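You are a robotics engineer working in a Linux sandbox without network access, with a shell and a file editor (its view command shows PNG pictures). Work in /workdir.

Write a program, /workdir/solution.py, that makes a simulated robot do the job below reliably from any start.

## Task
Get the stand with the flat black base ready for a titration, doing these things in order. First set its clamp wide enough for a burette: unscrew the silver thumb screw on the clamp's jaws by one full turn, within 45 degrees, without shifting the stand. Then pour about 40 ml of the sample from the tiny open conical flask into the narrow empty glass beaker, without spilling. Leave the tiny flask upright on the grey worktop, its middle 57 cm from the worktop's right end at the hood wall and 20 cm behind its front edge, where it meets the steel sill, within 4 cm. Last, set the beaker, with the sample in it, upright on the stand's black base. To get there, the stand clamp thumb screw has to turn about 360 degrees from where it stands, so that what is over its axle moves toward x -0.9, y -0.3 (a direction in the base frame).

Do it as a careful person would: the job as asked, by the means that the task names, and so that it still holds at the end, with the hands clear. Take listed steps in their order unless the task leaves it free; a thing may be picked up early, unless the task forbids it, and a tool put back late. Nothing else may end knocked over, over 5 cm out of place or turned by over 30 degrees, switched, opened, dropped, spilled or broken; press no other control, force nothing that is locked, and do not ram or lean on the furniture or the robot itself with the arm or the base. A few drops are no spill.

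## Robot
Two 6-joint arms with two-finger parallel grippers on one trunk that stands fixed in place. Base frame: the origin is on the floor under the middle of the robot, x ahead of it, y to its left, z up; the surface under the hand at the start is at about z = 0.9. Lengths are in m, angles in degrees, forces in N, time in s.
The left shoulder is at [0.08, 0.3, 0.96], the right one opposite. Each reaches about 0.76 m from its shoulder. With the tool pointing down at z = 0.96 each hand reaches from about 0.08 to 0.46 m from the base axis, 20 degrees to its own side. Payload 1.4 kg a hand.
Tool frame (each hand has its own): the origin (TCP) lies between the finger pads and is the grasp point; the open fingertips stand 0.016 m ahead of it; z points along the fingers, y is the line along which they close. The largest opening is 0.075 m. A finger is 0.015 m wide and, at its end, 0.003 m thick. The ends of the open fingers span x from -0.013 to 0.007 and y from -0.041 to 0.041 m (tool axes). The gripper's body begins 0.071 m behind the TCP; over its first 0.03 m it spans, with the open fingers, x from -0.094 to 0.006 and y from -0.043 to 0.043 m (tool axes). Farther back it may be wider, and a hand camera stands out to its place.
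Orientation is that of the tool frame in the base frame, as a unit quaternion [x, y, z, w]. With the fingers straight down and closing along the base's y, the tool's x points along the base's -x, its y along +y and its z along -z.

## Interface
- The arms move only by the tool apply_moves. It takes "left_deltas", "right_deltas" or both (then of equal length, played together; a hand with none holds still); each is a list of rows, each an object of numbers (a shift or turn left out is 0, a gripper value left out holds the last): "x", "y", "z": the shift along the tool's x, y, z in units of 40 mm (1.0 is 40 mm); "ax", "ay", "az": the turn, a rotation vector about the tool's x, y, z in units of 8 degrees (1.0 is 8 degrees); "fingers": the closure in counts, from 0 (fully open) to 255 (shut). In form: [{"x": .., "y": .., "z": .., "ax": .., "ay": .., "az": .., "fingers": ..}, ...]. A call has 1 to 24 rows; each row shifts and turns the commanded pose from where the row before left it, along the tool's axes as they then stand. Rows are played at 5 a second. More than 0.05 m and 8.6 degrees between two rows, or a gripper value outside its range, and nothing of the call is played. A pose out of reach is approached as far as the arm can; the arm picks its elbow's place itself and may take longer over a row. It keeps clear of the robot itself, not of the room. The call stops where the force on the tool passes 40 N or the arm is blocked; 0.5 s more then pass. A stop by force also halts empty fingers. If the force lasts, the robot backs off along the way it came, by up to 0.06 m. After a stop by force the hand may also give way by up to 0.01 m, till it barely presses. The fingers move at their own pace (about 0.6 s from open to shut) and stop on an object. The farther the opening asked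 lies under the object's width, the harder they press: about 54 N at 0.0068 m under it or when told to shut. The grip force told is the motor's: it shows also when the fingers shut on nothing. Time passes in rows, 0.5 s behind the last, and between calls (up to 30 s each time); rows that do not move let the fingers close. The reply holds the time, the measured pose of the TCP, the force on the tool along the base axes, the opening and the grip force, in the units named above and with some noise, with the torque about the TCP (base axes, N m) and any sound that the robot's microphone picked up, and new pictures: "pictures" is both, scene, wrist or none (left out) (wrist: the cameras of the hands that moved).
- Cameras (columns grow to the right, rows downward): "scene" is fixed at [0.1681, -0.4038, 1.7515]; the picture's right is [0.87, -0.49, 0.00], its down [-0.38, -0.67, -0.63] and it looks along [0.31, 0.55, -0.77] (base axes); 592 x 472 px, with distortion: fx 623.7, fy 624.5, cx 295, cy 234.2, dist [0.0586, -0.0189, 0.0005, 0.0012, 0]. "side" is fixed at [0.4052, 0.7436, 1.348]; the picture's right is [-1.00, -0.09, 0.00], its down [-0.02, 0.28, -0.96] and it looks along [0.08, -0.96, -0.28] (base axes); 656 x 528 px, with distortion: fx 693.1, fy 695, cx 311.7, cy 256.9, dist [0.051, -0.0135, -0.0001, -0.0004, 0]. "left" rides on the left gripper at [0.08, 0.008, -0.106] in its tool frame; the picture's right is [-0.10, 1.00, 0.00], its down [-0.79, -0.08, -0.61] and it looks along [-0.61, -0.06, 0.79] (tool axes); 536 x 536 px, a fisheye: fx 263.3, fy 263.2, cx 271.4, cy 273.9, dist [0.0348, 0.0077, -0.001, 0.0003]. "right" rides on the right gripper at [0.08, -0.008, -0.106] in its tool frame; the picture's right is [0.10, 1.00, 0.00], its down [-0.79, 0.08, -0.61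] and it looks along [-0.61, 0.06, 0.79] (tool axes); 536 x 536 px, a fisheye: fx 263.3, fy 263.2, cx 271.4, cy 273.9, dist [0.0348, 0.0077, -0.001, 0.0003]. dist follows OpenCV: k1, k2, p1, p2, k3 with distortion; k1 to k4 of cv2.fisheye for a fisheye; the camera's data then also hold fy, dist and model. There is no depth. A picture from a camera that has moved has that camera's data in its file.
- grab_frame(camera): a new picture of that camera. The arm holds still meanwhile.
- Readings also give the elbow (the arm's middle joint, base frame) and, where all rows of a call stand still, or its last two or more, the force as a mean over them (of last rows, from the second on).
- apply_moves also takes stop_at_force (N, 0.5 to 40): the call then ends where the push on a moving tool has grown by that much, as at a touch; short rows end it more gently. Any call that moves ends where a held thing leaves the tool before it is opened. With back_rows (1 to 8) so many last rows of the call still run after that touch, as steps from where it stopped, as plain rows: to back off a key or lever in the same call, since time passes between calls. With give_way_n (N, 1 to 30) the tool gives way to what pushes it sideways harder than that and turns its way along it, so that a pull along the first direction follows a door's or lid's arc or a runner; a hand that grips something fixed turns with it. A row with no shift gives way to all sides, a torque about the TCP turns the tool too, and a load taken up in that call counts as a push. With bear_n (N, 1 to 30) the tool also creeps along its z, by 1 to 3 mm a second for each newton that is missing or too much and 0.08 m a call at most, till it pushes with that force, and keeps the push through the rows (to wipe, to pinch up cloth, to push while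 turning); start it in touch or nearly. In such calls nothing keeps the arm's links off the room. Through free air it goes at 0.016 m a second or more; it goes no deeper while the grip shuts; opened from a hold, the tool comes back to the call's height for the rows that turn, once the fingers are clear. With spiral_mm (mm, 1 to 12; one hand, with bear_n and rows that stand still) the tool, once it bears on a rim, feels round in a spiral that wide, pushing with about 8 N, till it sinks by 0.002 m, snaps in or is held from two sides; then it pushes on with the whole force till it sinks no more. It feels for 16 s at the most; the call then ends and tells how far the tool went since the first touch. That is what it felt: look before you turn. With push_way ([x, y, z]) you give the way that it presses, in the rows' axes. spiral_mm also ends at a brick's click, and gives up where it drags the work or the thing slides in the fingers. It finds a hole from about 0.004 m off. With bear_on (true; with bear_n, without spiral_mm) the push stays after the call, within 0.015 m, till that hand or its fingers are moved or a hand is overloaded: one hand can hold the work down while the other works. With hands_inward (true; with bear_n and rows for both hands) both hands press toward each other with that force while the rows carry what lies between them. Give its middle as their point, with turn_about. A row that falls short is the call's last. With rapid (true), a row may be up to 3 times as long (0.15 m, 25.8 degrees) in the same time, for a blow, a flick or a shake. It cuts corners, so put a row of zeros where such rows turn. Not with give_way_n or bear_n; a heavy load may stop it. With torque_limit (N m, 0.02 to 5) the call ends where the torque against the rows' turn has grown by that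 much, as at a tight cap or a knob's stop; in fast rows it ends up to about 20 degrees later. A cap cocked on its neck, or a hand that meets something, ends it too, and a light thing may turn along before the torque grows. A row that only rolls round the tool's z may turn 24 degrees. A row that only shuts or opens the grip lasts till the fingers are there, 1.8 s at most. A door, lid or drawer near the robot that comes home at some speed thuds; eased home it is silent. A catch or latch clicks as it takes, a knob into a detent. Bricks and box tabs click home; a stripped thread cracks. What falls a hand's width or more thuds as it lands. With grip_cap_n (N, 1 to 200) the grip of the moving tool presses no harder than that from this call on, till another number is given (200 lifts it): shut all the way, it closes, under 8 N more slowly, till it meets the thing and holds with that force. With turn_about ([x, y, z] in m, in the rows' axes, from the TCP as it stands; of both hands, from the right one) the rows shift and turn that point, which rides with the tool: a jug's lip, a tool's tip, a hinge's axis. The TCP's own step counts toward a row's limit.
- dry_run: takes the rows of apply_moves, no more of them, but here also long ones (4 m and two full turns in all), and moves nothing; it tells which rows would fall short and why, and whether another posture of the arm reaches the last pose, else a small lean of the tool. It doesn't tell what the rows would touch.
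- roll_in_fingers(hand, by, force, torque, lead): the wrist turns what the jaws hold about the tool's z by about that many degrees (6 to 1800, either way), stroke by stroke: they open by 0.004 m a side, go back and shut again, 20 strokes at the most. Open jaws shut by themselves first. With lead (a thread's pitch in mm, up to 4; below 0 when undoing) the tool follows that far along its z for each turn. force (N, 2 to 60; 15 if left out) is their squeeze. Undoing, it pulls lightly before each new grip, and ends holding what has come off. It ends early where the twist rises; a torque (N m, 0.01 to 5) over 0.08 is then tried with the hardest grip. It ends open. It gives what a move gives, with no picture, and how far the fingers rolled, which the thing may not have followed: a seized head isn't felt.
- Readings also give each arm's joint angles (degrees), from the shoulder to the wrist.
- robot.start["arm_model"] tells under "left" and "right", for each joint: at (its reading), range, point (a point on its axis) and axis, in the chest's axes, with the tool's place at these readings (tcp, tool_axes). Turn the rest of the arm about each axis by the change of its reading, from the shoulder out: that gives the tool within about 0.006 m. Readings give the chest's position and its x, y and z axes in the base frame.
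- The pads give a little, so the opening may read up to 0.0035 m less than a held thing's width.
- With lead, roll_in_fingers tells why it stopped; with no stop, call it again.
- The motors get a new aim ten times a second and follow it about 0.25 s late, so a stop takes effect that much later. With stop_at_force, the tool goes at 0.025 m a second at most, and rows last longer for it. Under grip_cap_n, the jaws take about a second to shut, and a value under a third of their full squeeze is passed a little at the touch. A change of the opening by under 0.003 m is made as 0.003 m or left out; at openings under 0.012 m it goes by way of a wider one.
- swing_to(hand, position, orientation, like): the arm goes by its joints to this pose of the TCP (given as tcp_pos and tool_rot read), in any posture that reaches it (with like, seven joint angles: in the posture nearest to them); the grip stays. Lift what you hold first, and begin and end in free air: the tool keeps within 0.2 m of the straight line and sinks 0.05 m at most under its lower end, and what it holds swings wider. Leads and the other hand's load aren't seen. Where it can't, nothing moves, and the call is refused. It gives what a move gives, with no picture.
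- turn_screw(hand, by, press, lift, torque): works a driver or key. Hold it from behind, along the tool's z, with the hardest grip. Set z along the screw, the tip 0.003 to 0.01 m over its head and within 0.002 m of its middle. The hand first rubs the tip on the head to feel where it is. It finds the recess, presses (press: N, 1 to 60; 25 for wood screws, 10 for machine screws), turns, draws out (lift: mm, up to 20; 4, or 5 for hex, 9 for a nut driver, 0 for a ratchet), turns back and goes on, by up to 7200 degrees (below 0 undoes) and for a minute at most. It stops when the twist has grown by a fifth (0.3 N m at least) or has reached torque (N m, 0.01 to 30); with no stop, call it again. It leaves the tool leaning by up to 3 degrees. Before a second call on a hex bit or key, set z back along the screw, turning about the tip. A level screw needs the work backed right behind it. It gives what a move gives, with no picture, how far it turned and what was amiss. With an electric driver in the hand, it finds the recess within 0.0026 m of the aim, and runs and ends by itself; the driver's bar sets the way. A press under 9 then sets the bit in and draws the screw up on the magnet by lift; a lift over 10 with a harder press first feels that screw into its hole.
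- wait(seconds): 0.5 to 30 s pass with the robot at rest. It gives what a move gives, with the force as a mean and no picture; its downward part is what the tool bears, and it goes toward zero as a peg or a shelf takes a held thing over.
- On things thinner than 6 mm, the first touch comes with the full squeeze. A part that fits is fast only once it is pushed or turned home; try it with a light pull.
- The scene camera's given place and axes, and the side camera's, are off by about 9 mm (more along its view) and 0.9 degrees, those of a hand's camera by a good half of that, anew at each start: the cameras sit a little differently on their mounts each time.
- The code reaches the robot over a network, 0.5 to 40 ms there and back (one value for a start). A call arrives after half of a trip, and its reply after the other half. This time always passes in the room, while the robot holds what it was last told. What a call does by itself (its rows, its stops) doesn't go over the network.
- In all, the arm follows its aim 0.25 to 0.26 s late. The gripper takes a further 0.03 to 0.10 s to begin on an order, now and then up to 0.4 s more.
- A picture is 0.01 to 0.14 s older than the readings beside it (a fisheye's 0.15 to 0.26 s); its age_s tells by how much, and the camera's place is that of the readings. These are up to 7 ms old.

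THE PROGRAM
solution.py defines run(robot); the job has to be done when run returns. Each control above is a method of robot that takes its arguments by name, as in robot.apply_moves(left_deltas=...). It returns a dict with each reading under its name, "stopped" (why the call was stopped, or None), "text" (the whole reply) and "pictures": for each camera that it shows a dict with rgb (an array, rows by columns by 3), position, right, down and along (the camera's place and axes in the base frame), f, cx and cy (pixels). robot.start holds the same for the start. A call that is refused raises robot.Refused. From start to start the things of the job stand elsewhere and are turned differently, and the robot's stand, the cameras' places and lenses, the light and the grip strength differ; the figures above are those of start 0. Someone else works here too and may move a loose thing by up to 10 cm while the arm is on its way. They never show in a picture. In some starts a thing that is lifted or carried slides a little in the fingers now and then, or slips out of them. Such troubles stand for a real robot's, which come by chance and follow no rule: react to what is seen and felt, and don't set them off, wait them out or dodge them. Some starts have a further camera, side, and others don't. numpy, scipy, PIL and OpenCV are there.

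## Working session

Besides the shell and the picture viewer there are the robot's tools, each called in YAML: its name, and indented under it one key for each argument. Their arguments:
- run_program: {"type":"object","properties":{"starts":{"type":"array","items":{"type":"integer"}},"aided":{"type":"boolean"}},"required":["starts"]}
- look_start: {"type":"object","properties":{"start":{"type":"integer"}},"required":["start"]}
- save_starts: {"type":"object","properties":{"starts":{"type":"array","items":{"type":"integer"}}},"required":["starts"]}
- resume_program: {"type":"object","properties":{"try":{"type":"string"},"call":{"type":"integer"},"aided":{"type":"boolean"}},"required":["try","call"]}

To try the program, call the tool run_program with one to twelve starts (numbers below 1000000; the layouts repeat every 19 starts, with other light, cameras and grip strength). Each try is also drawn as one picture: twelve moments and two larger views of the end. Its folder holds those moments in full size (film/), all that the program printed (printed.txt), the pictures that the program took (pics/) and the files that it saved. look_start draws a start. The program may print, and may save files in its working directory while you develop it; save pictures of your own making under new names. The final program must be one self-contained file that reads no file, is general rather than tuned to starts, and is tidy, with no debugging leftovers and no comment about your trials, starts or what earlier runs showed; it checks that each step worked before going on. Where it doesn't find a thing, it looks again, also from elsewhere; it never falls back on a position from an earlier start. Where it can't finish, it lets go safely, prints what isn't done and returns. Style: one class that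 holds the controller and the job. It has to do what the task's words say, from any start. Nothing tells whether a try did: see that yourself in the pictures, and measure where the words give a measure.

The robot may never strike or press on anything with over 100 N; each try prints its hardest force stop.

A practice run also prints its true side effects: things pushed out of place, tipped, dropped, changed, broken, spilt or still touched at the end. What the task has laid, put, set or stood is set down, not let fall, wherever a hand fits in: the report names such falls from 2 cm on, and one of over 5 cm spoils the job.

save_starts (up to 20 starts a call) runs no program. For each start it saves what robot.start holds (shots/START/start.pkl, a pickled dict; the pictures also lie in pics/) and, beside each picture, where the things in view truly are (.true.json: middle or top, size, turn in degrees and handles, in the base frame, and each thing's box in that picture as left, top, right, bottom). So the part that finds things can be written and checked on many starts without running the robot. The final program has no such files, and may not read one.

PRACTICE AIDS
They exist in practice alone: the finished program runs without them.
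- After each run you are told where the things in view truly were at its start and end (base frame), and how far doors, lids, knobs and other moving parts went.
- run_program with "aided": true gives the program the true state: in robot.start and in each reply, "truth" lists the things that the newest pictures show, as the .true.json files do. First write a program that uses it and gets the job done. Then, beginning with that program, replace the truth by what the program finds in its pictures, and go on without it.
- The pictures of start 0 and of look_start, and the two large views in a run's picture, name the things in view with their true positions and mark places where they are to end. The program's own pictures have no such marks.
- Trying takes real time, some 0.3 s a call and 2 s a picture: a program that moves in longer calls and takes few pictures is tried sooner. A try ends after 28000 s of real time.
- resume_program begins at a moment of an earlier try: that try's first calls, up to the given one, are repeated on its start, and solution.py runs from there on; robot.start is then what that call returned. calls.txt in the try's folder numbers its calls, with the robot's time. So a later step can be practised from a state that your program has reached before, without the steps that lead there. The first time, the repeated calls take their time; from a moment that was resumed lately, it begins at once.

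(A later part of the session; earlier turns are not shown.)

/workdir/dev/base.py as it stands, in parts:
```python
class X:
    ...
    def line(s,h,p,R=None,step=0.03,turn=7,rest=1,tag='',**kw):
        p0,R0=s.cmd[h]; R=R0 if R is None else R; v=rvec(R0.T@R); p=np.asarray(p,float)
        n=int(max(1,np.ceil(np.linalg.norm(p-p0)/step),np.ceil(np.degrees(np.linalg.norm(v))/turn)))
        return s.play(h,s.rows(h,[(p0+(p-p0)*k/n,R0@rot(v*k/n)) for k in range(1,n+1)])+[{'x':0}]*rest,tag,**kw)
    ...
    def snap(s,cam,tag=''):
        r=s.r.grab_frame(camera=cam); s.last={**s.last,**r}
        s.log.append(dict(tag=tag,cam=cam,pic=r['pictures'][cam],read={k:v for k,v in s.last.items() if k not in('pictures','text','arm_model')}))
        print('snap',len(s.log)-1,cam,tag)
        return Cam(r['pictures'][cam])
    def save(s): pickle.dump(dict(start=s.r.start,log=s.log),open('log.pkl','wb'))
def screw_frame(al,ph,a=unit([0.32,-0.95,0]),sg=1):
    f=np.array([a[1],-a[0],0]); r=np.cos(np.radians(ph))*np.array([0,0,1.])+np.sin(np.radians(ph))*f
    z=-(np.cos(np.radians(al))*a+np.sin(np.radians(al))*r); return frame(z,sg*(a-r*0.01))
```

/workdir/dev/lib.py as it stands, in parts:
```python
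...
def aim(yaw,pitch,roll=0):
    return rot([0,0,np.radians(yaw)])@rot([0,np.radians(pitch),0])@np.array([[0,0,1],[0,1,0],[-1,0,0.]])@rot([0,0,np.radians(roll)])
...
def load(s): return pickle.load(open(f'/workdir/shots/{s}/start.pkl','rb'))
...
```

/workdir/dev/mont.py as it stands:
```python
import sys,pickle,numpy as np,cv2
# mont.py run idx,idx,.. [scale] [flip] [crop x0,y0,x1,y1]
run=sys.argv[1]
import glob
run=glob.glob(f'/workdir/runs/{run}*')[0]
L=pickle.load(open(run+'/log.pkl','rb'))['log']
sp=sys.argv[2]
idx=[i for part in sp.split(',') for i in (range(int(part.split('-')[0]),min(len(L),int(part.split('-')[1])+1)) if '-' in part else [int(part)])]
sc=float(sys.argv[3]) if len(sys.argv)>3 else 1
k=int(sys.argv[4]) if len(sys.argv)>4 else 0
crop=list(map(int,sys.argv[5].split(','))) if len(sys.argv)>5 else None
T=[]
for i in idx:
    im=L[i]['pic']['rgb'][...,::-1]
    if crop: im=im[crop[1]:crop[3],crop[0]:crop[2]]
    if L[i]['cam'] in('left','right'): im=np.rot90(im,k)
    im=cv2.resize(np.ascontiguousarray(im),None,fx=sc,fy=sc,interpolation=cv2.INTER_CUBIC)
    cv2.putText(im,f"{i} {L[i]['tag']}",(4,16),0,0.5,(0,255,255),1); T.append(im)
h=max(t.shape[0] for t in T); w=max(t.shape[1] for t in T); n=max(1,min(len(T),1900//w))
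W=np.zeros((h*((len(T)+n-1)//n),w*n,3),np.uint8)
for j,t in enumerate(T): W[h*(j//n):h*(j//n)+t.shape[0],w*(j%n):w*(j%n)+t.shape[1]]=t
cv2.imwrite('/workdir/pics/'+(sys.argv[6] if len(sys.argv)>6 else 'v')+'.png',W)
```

View /workdir/pics/a.png

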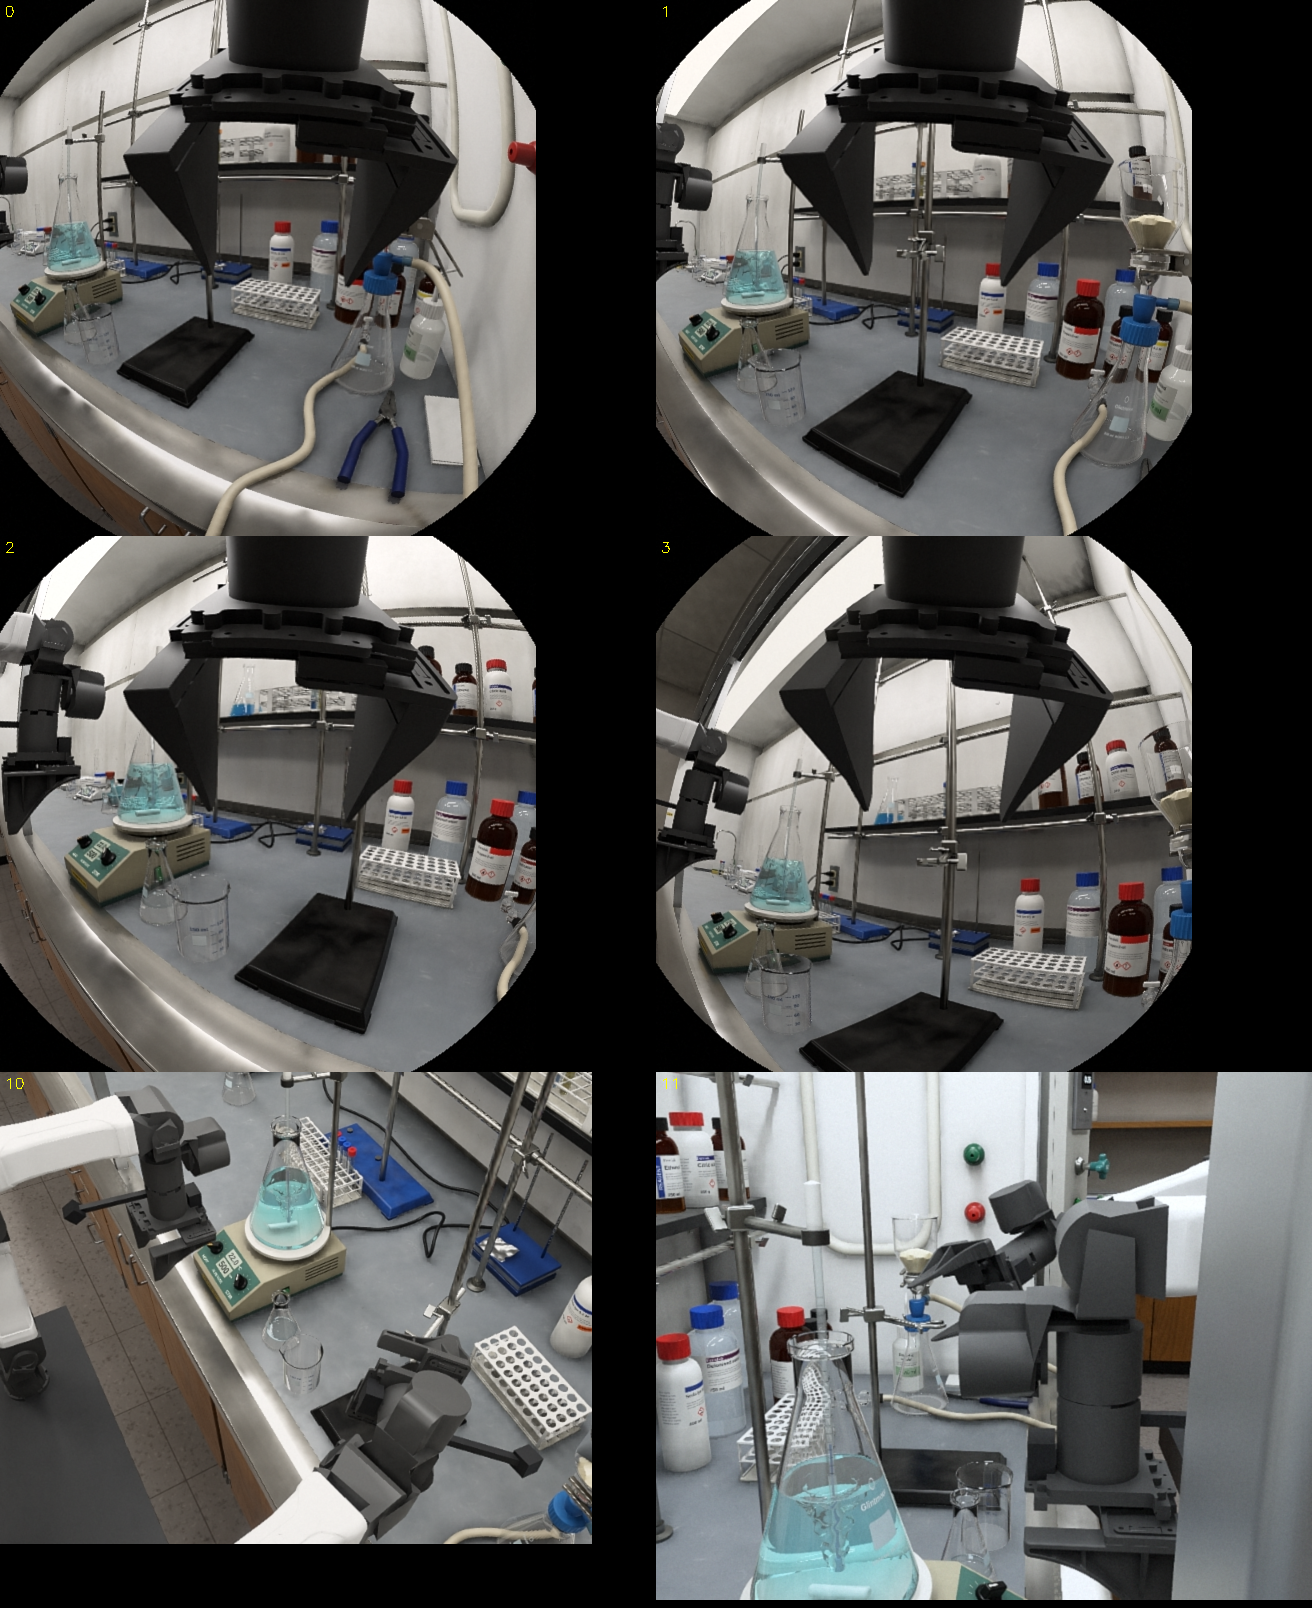

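View /workdir/pics/b.png

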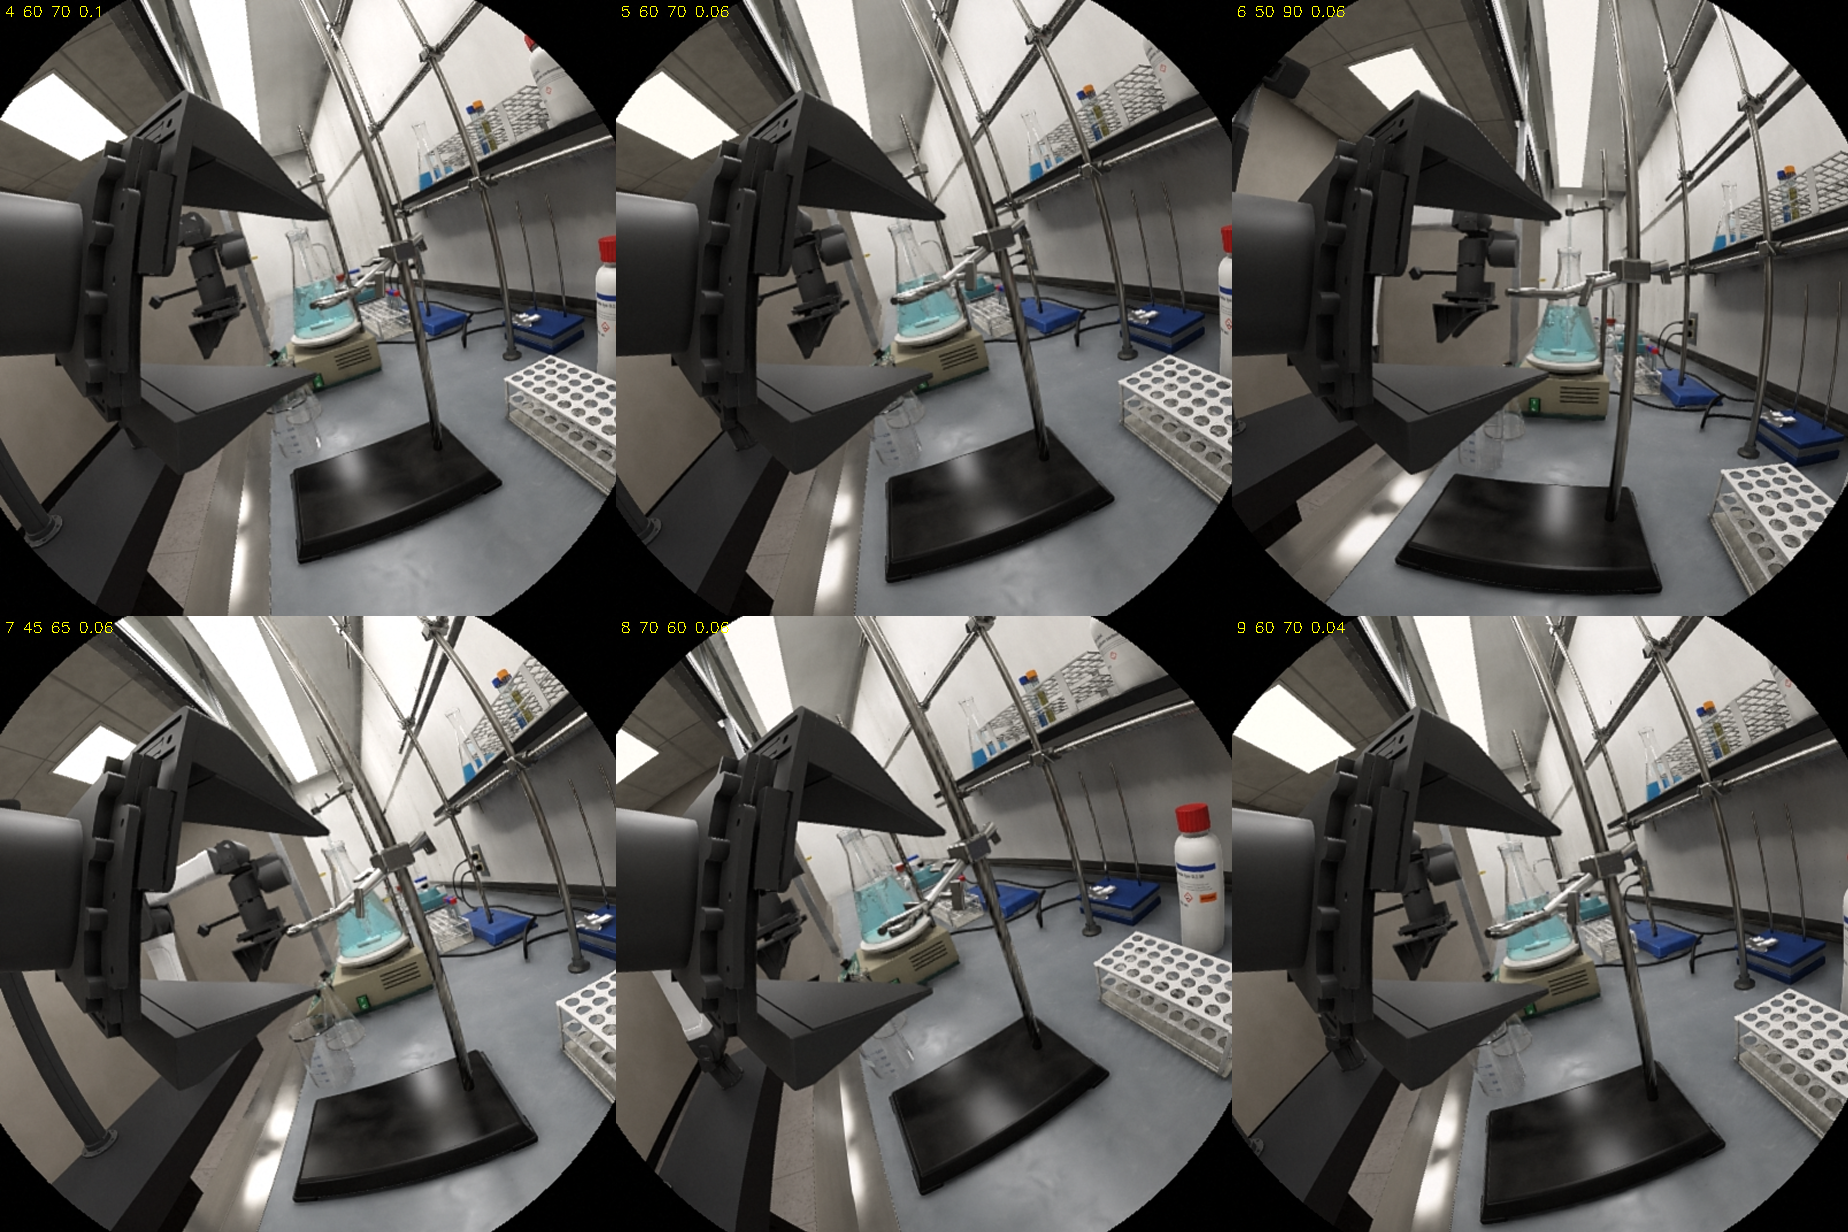

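View /workdir/pics/c.png

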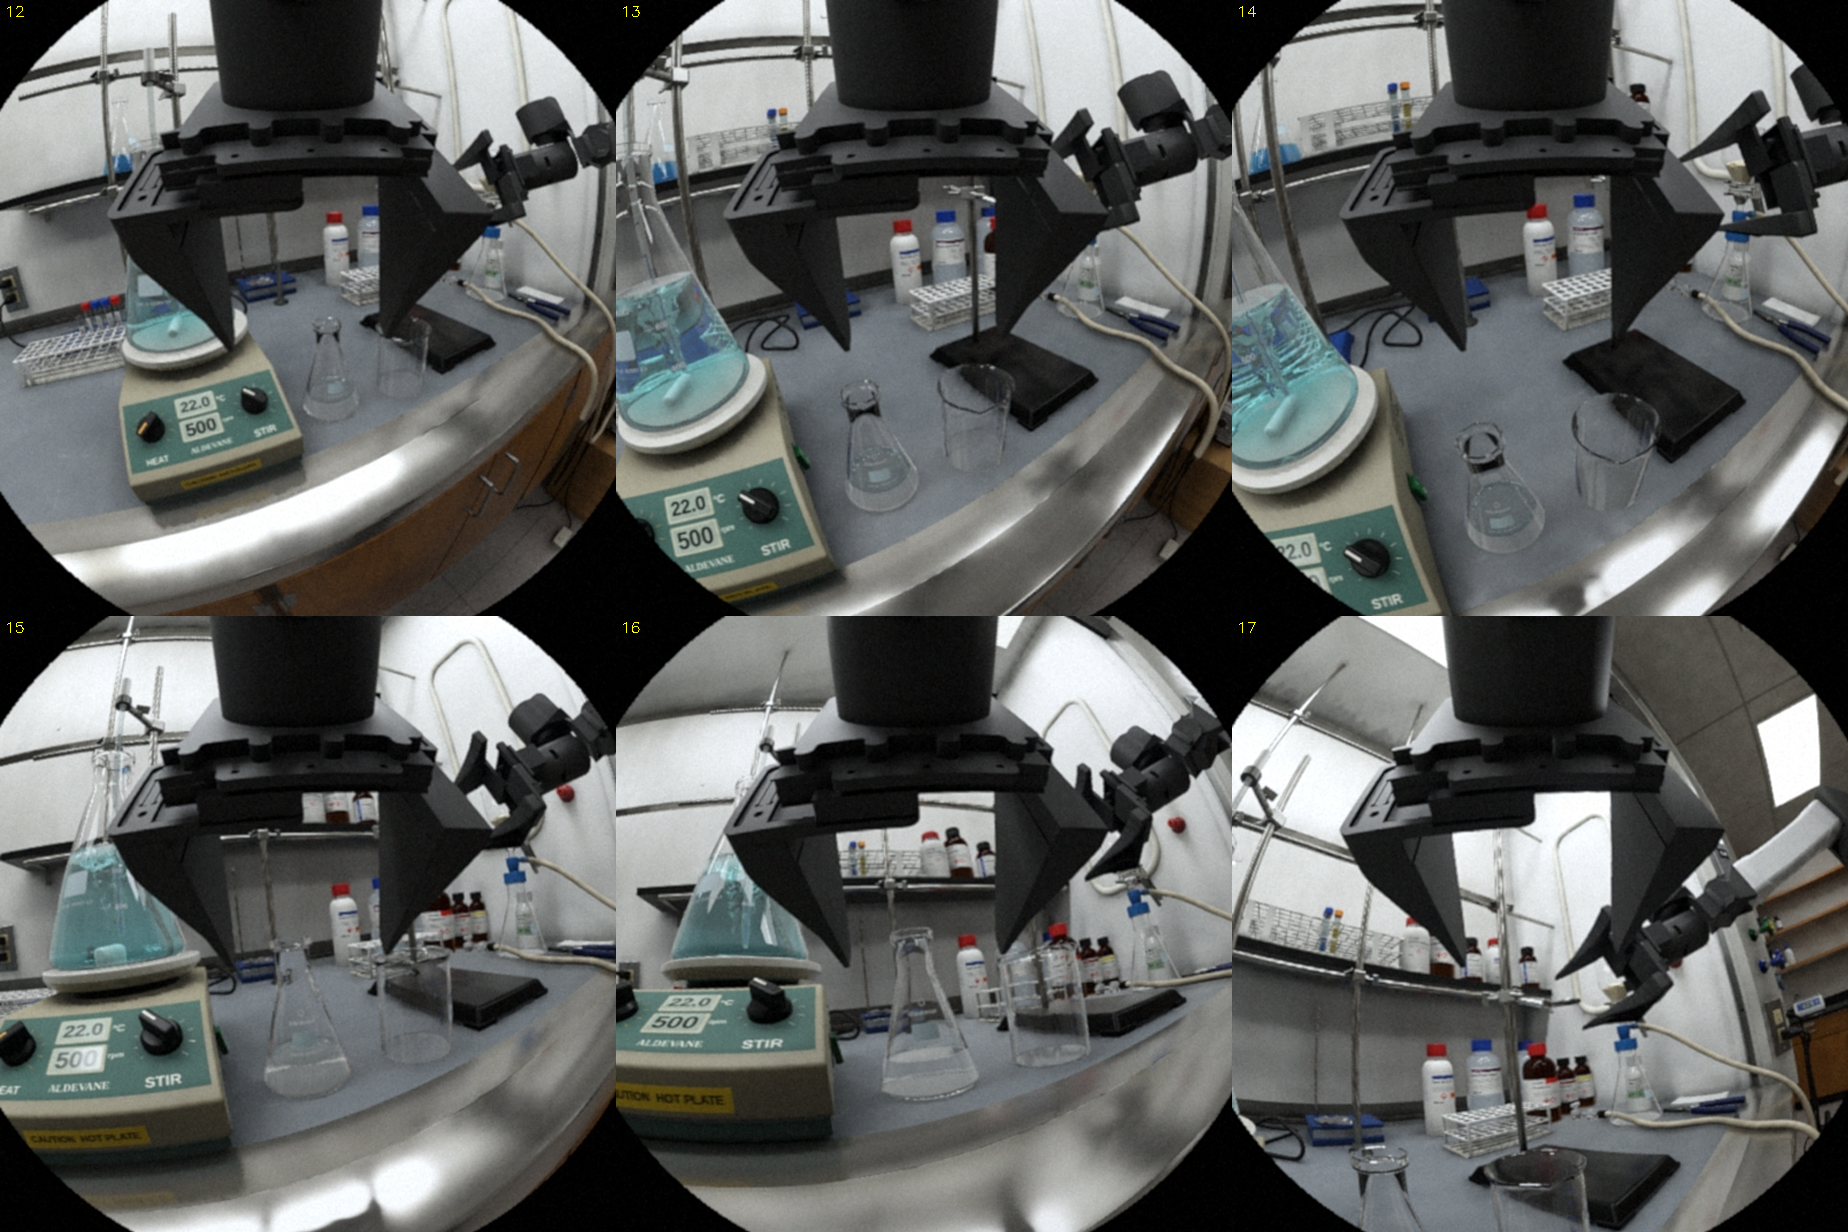

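```bash
cd /workdir/dev; python3 - <<'E'
import pickle
D=pickle.load(open('/workdir/runs/002_start0/log.pkl','rb'))
for i in (9,13):
    for t in D['log'][i]['read']['truth']: print(t)
    print()
E
python3 mont.py 002 4-9 5 3 200,250,300,370 b; python3 mont.py 002 13,14,15,16 3.6 2 80,80,340,270 c
```

```text
{'name': 'stand clamp thumb screw', 'centre': [0.557, -0.092, 1.11], 'handles': [[0.558, -0.095, 1.11]], 'moves': 'turns', 'axis': [0.32, -0.95, 0.0], 'pivot': [0.553, -0.08, 1.11], 'now': 0.0, 'shut_open': [0.0, 720.0]}
{'name': 'tiny conical flask', 'centre': [0.46, 0.15, 0.953], 'size': [0.065, 0.065, 0.105], 'yaw': -90.0, 'tilt': 0, 'foot_top_z': [0.9, 1.005]}
{'name': 'narrow beaker', 'centre': [0.447, 0.059, 0.941], 'size': [0.064, 0.064, 0.081], 'yaw': -32.0, 'tilt': 0, 'foot_top_z': [0.9, 0.981]}
{'name': 'hood worktop', 'centre': [0.725, 0.905, 0.885], 'size': [2.75, 0.65, 0.03], 'yaw': -90.0, 'tilt': 0, 'foot_top_z': [0.87, 0.9]}
{'name': 'retort stand base', 'top': [0.517, -0.087, 0.919], 'size': [0.08, 0.1], 'yaw': -90.0}
{'name': 'stand clamp jaw', 'centre': [0.527, -0.074, 1.109], 'moves': 'turns', 'axis': [0.0, 0.0, -1.0], 'pivot': [0.543, -0.076, 1.109], 'now': 0.1, 'shut_open': [0.0, 55.0]}
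{'name': 'heat knob', 'centre': [0.429, 0.335, 0.966], 'handles': [[0.428, 0.335, 0.968]], 'moves': 'turns', 'axis': [0.49, 0.0, -0.87], 'pivot': [0.432, 0.335, 0.96], 'now': 0.0, 'shut_open': [0.0, 270.0]}
{'name': 'stir knob', 'centre': [0.429, 0.24, 0.966], 'handles': [[0.428, 0.24, 0.968]], 'moves': 'turns', 'axis': [0.49, 0.0, -0.87], 'pivot': [0.432, 0.24, 0.96], 'now': 90.0, 'shut_open': [0.0, 270.0]}
{'name': 'retort stand', 'centre': [0.529, -0.065, 1.21], 'size': [0.132, 0.202, 0.62], 'yaw': -90.0, 'tilt': 0, 'foot_top_z': [0.9, 1.52]}
{'name': 'filter funnel', 'centre': [0.58, -0.322, 1.167], 'size': [0.074, 0.073, 0.097], 'yaw': -63.0, 'tilt': 0, 'foot_top_z': [1.118, 1.215]}
{'name': 'funnel adaptor', 'centre': [0.58, -0.329, 1.059], 'size': [0.058, 0.042, 0.118], 'yaw': -91.0, 'tilt': 0, 'foot_top_z': [1.0, 1.118]}
{'name': 'hotplate stirrer', 'centre': [0.513, 0.288, 1.15], 'size': [0.153, 0.238, 0.5], 'yaw': -90.0, 'tilt': 0, 'foot_top_z': [0.9, 1.4]}
{'name': 'funnel clamp', 'centre': [0.58, -0.366, 1.09], 'size': [0.124, 0.048, 0.081], 'yaw': -91.0, 'tilt': 0, 'foot_top_z': [1.049, 1.13]}
{'name': 'hotplate power switch', 'centre': [0.499, 0.208, 0.929], 'handles': [[0.499, 0.205, 0.929]], 'moves': 'turns', 'axis': [-1.0, 0.0, 0.0], 'pivot': [0.499, 0.21, 0.928], 'now': 11.0, 'shut_open': [-11.0, 11.0]}
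{'name': 'large flask', 'centre': [0.548, 0.29, 1.101], 'size': [0.128, 0.125, 0.205], 'yaw': -104.0, 'tilt': 0, 'foot_top_z': [0.999, 1.203]}
{'name': 'filter flask', 'centre': [0.581, -0.321, 0.975], 'size': [0.095, 0.095, 0.151], 'yaw': -91.0, 'tilt': 0, 'foot_top_z': [0.9, 1.051]}

{'name': 'stand clamp thumb screw', 'centre': [0.557, -0.092, 1.11], 'handles': [[0.558, -0.095, 1.11]], 'moves': 'turns', 'axis': [0.32, -0.95, 0.0], 'pivot': [0.553, -0.08, 1.11], 'now': 0.0, 'shut_open': [0.0, 720.0]}
{'name': 'tiny conical flask', 'centre': [0.46, 0.15, 0.953], 'size': [0.065, 0.065, 0.105], 'yaw': -90.0, 'tilt': 0, 'foot_top_z': [0.9, 1.005]}
{'name': 'narrow beaker', 'centre': [0.447, 0.059, 0.941], 'size': [0.064, 0.064, 0.081], 'yaw': -32.0, 'tilt': 0, 'foot_top_z': [0.9, 0.981]}
{'name': 'hood worktop', 'centre': [0.725, 0.905, 0.885], 'size': [2.75, 0.65, 0.03], 'yaw': -90.0, 'tilt': 0, 'foot_top_z': [0.87, 0.9]}
{'name': 'retort stand base', 'top': [0.517, -0.087, 0.919], 'size': [0.08, 0.1], 'yaw': -90.0}
{'name': 'stand clamp jaw', 'centre': [0.527, -0.074, 1.109], 'moves': 'turns', 'axis': [0.0, 0.0, -1.0], 'pivot': [0.543, -0.076, 1.109], 'now': 0.1, 'shut_open': [0.0, 55.0]}
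{'name': 'stir knob', 'centre': [0.429, 0.24, 0.966], 'handles': [[0.428, 0.24, 0.968]], 'moves': 'turns', 'axis': [0.49, 0.0, -0.87], 'pivot': [0.432, 0.24, 0.96], 'now': 90.0, 'shut_open': [0.0, 270.0]}
{'name': 'retort stand', 'centre': [0.529, -0.065, 1.21], 'size': [0.132, 0.202, 0.62], 'yaw': -90.0, 'tilt': 0, 'foot_top_z': [0.9, 1.52]}
{'name': 'hotplate power switch', 'centre': [0.499, 0.208, 0.929], 'handles': [[0.499, 0.205, 0.929]], 'moves': 'turns', 'axis': [-1.0, 0.0, 0.0], 'pivot': [0.499, 0.21, 0.928], 'now': 11.0, 'shut_open': [-11.0, 11.0]}
{'name': 'filter funnel', 'centre': [0.58, -0.322, 1.167], 'size': [0.074, 0.073, 0.097], 'yaw': -63.0, 'tilt': 0, 'foot_top_z': [1.118, 1.215]}
{'name': 'funnel adaptor', 'centre': [0.58, -0.329, 1.059], 'size': [0.058, 0.042, 0.118], 'yaw': -91.0, 'tilt': 0, 'foot_top_z': [1.0, 1.118]}
{'name': 'large flask', 'centre': [0.548, 0.29, 1.101], 'size': [0.128, 0.125, 0.205], 'yaw': -104.0, 'tilt': 0, 'foot_top_z': [0.999, 1.203]}
{'name': 'hotplate stirrer', 'centre': [0.513, 0.288, 1.15], 'size': [0.153, 0.238, 0.5], 'yaw': -90.0, 'tilt': 0, 'foot_top_z': [0.9, 1.4]}
{'name': 'heat knob', 'centre': [0.429, 0.335, 0.966], 'handles': [[0.428, 0.335, 0.968]], 'moves': 'turns', 'axis': [0.49, 0.0, -0.87], 'pivot': [0.432, 0.335, 0.96], 'now': 0.0, 'shut_open': [0.0, 270.0]}
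{'name': 'funnel clamp', 'centre': [0.58, -0.366, 1.09], 'size': [0.124, 0.048, 0.081], 'yaw': -91.0, 'tilt': 0, 'foot_top_z': [1.049, 1.13]}
{'name': 'thermometer', 'centre': [0.548, 0.286, 1.166], 'size': [0.012, 0.011, 0.293], 'yaw': -135.0, 'tilt': 0, 'foot_top_z': [1.019, 1.312]}
```

View /workdir/pics/b.png

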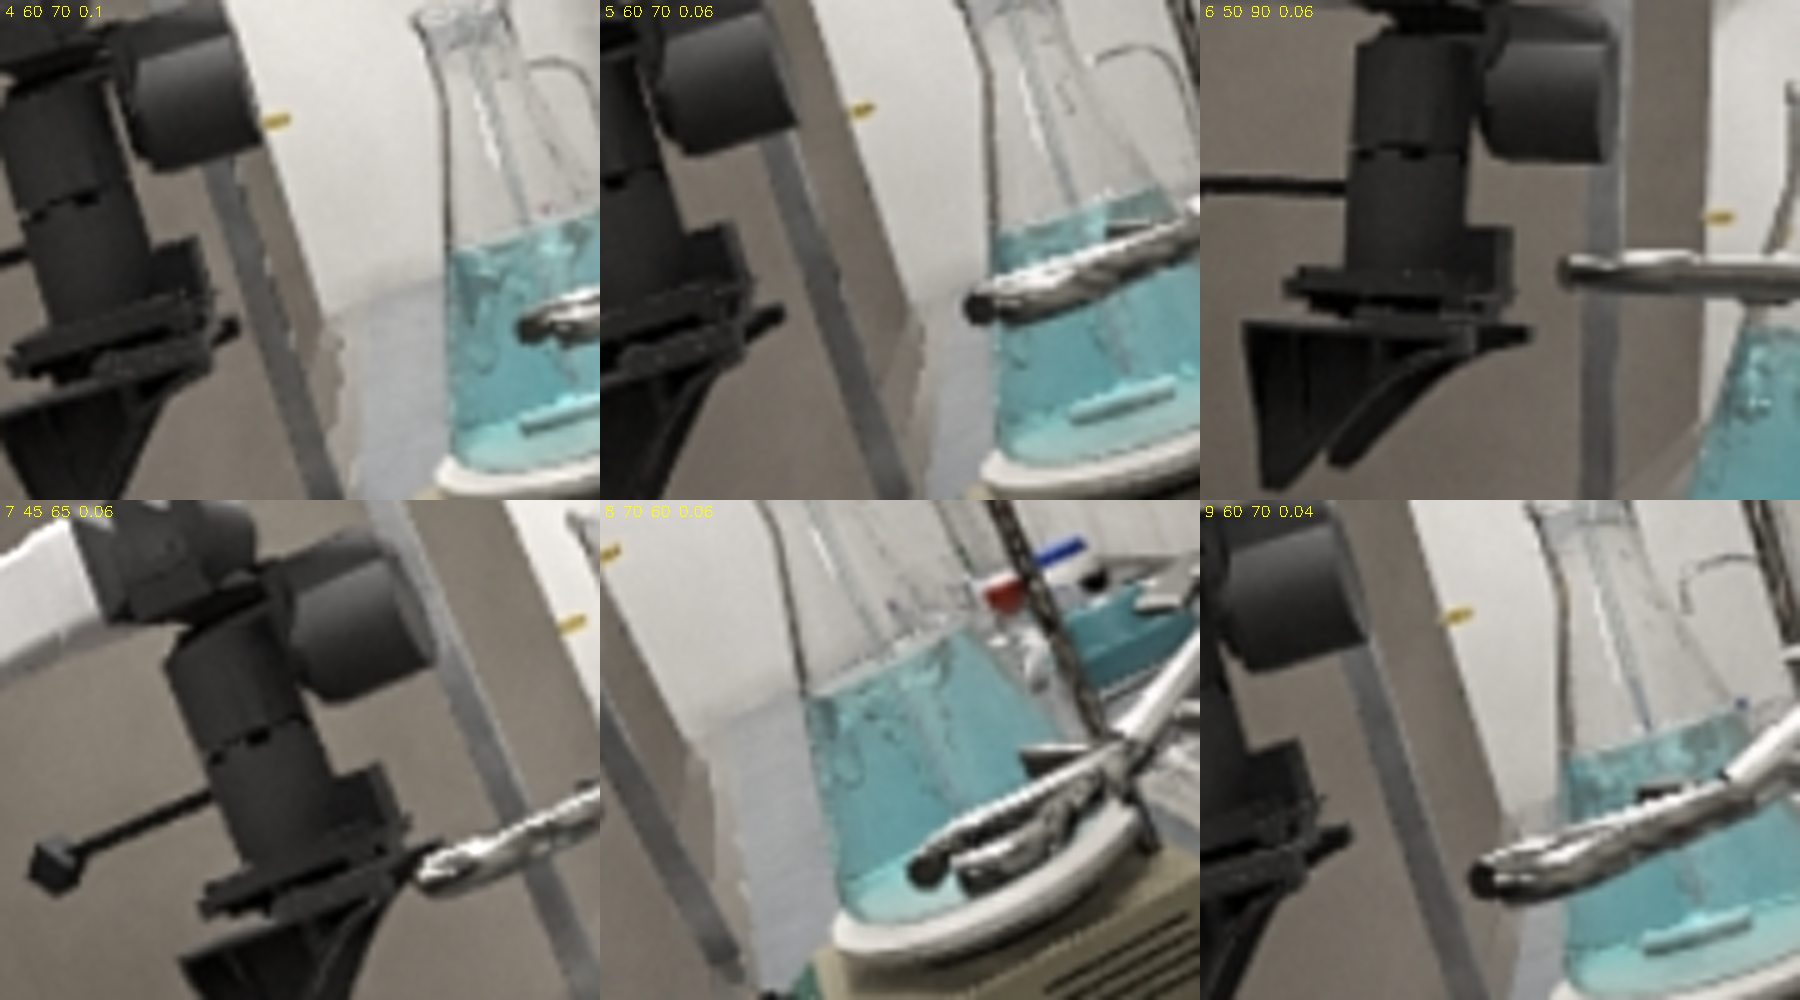

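View /workdir/pics/c.png

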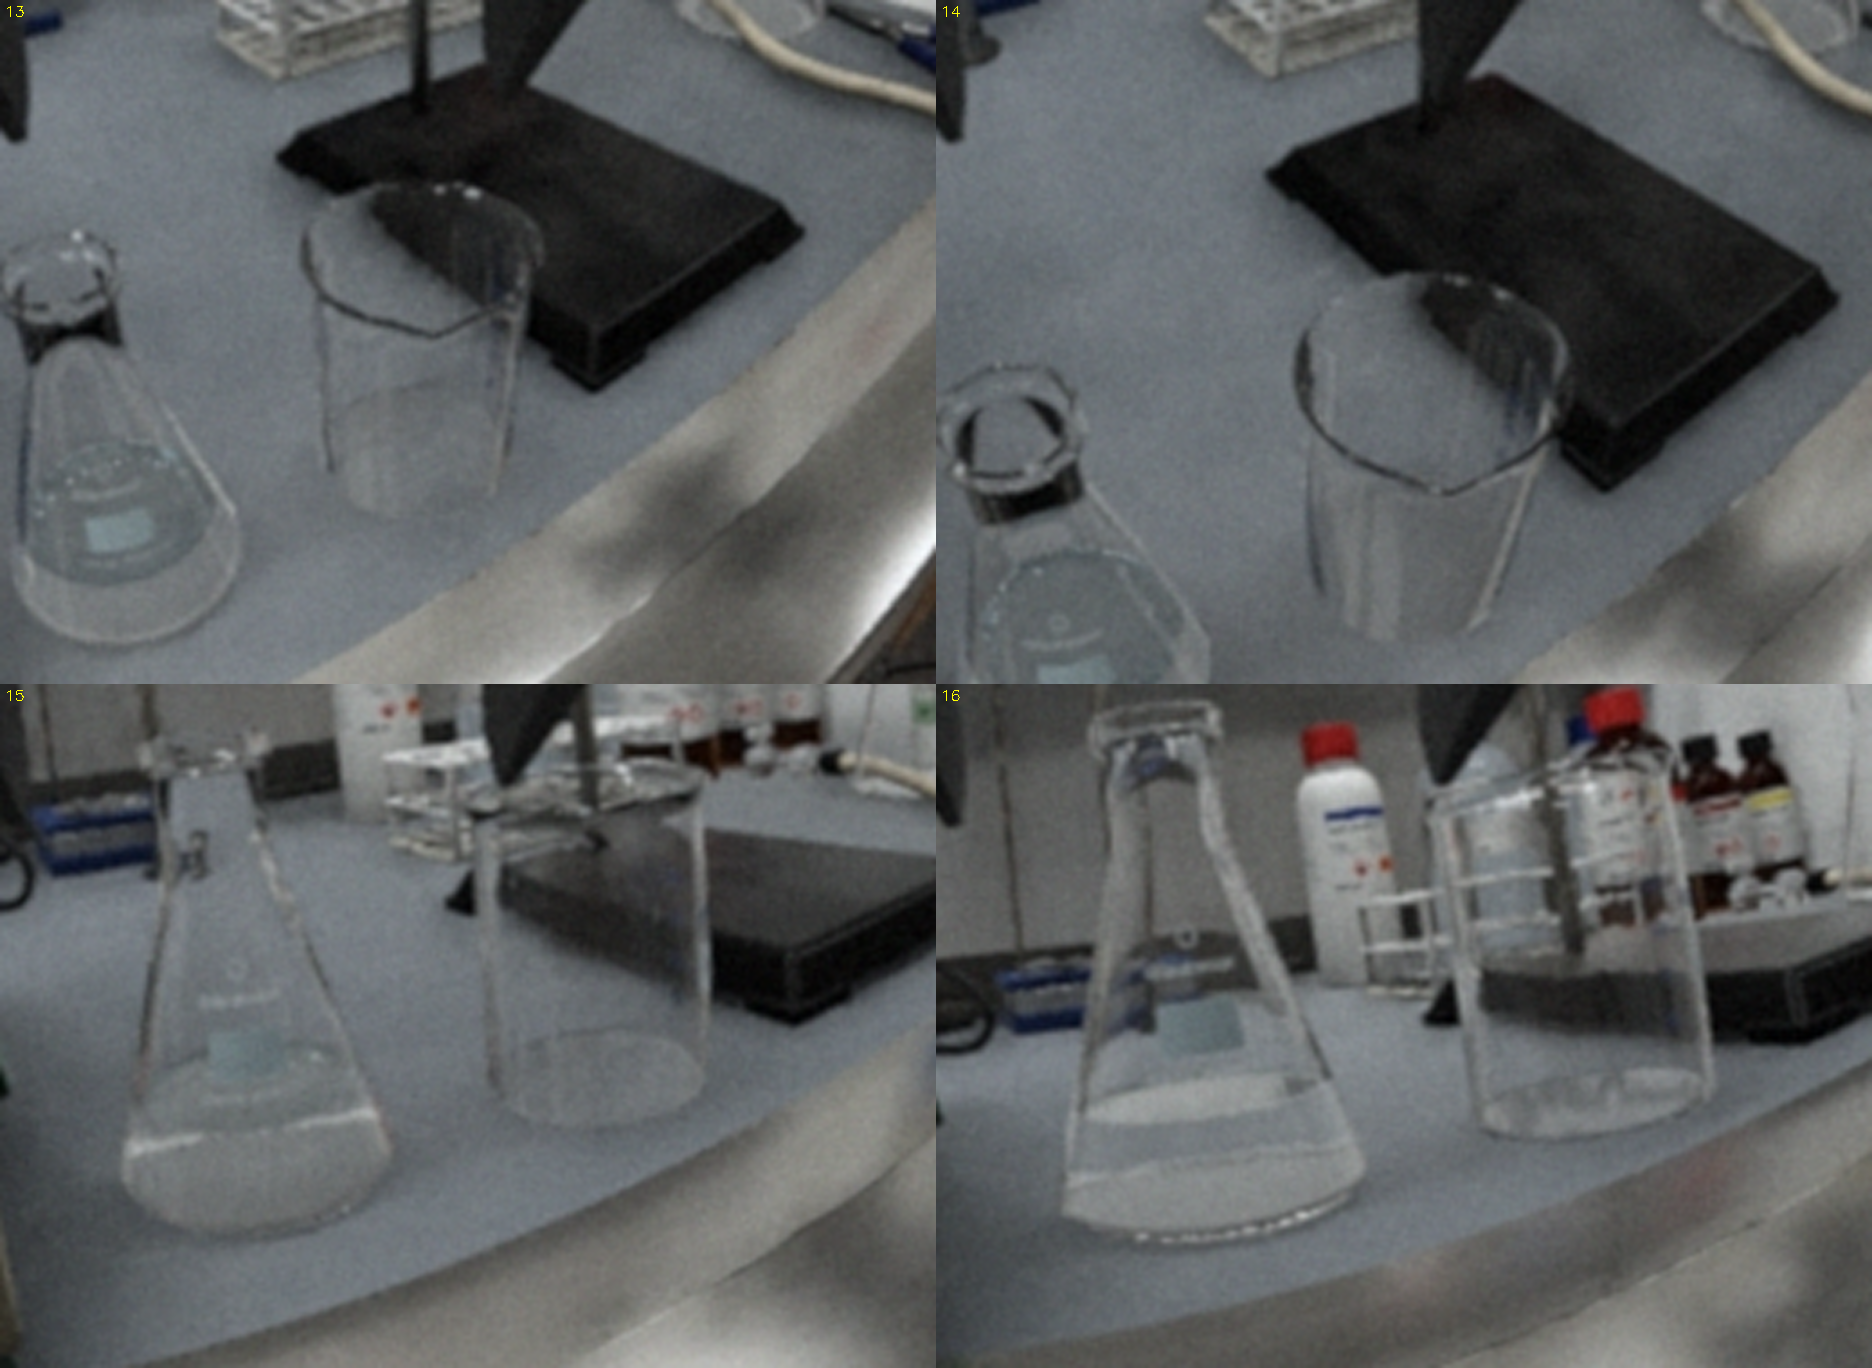

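```bash
cd /workdir/dev; cat > e2.py <<'E'
def run(robot):
    x=X(robot); h='right'
    T={t['name']:t for t in robot.start['truth']}
    o=np.array(T['hood worktop']['centre'])-[0.725,0.905,0.885]
    W=np.array([0.558,-0.095,1.11])+o
    x.snap('scene'); x.snap('side'); x.snap('left'); x.snap('right')
    def go(p,R,tag=''): x.line(h,np.array(p)+o,R); x.snap(h,tag)
    go([0.38,-0.25,1.12],aim(20,50))
    go([0.42,-0.2,1.14],aim(20,60))
    go([0.42,-0.15,1.12],aim(25,40))
    go([0.40,-0.05,1.10],aim(30,45))
    go([0.42,0.03,1.10],aim(35,55))
    go([0.44,0.08,1.06],aim(45,50))
    go([0.42,-0.05,1.18],aim(25,45))
    go([0.48,-0.12,1.22],aim(25,35))
    go([0.50,-0.15,1.24],aim(25,50))
    go([0.52,-0.15,1.20],aim(30,20))
    go([0.45,-0.16,1.18],aim(35,30,-45))
    for al,ph,d,dz in [(60,70,0.10,0),(60,70,0.06,0),(60,70,0.06,0.006),(60,70,0.06,0),(60,70,0.06,-0.006),(60,70,0.06,0),(50,90,0.06,0),(45,65,0.05,0),(70,60,0.05,0),(80,60,0.06,0),(60,70,0.035,0),(60,70,0.1,0)]:
        R=screw_frame(al,ph); x.line(h,W-d*R[:,2]+[0,0,dz],R); x.snap(h,f'{al} {ph} {d}')
    go([0.42,-0.15,1.12],aim(25,40))
    go([0.42,-0.15,1.14],aim(10,30,30))
    go([0.42,-0.15,1.12],aim(25,40))
    go([0.33,-0.25,1.10],aim(10,60))
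    h='left'
    go([0.33,0.22,1.08],aim(-20,55))
    go([0.40,0.12,1.08],aim(-25,55))
    go([0.45,0.11,1.08],aim(-20,60))
    go([0.48,0.08,1.08],aim(-25,50))
    go([0.45,0.0,1.08],aim(-40,45))
    go([0.46,0.0,1.18],aim(-45,35))
    go([0.52,0.02,1.20],aim(-45,30))
    go([0.50,0.04,1.16],aim(-45,20,45))
    go([0.50,0.04,1.14],aim(-45,20,80))
    go([0.45,0.08,1.12],aim(-25,30,-45))
    go([0.45,0.08,1.10],aim(-15,0,-80))
    go([0.42,0.12,1.08],aim(-25,40))
    go([0.39,0.16,1.02],aim(-15,35))
    go([0.39,0.16,1.0],aim(-15,20))
    go([0.39,0.10,1.0],aim(-25,25))
    go([0.40,0.12,1.08],aim(-25,55))
    x.snap('scene'); x.snap('side')
    x.save()
E
cat lib.py base.py e2.py > ../solution.py
```

```text
(no output)
```

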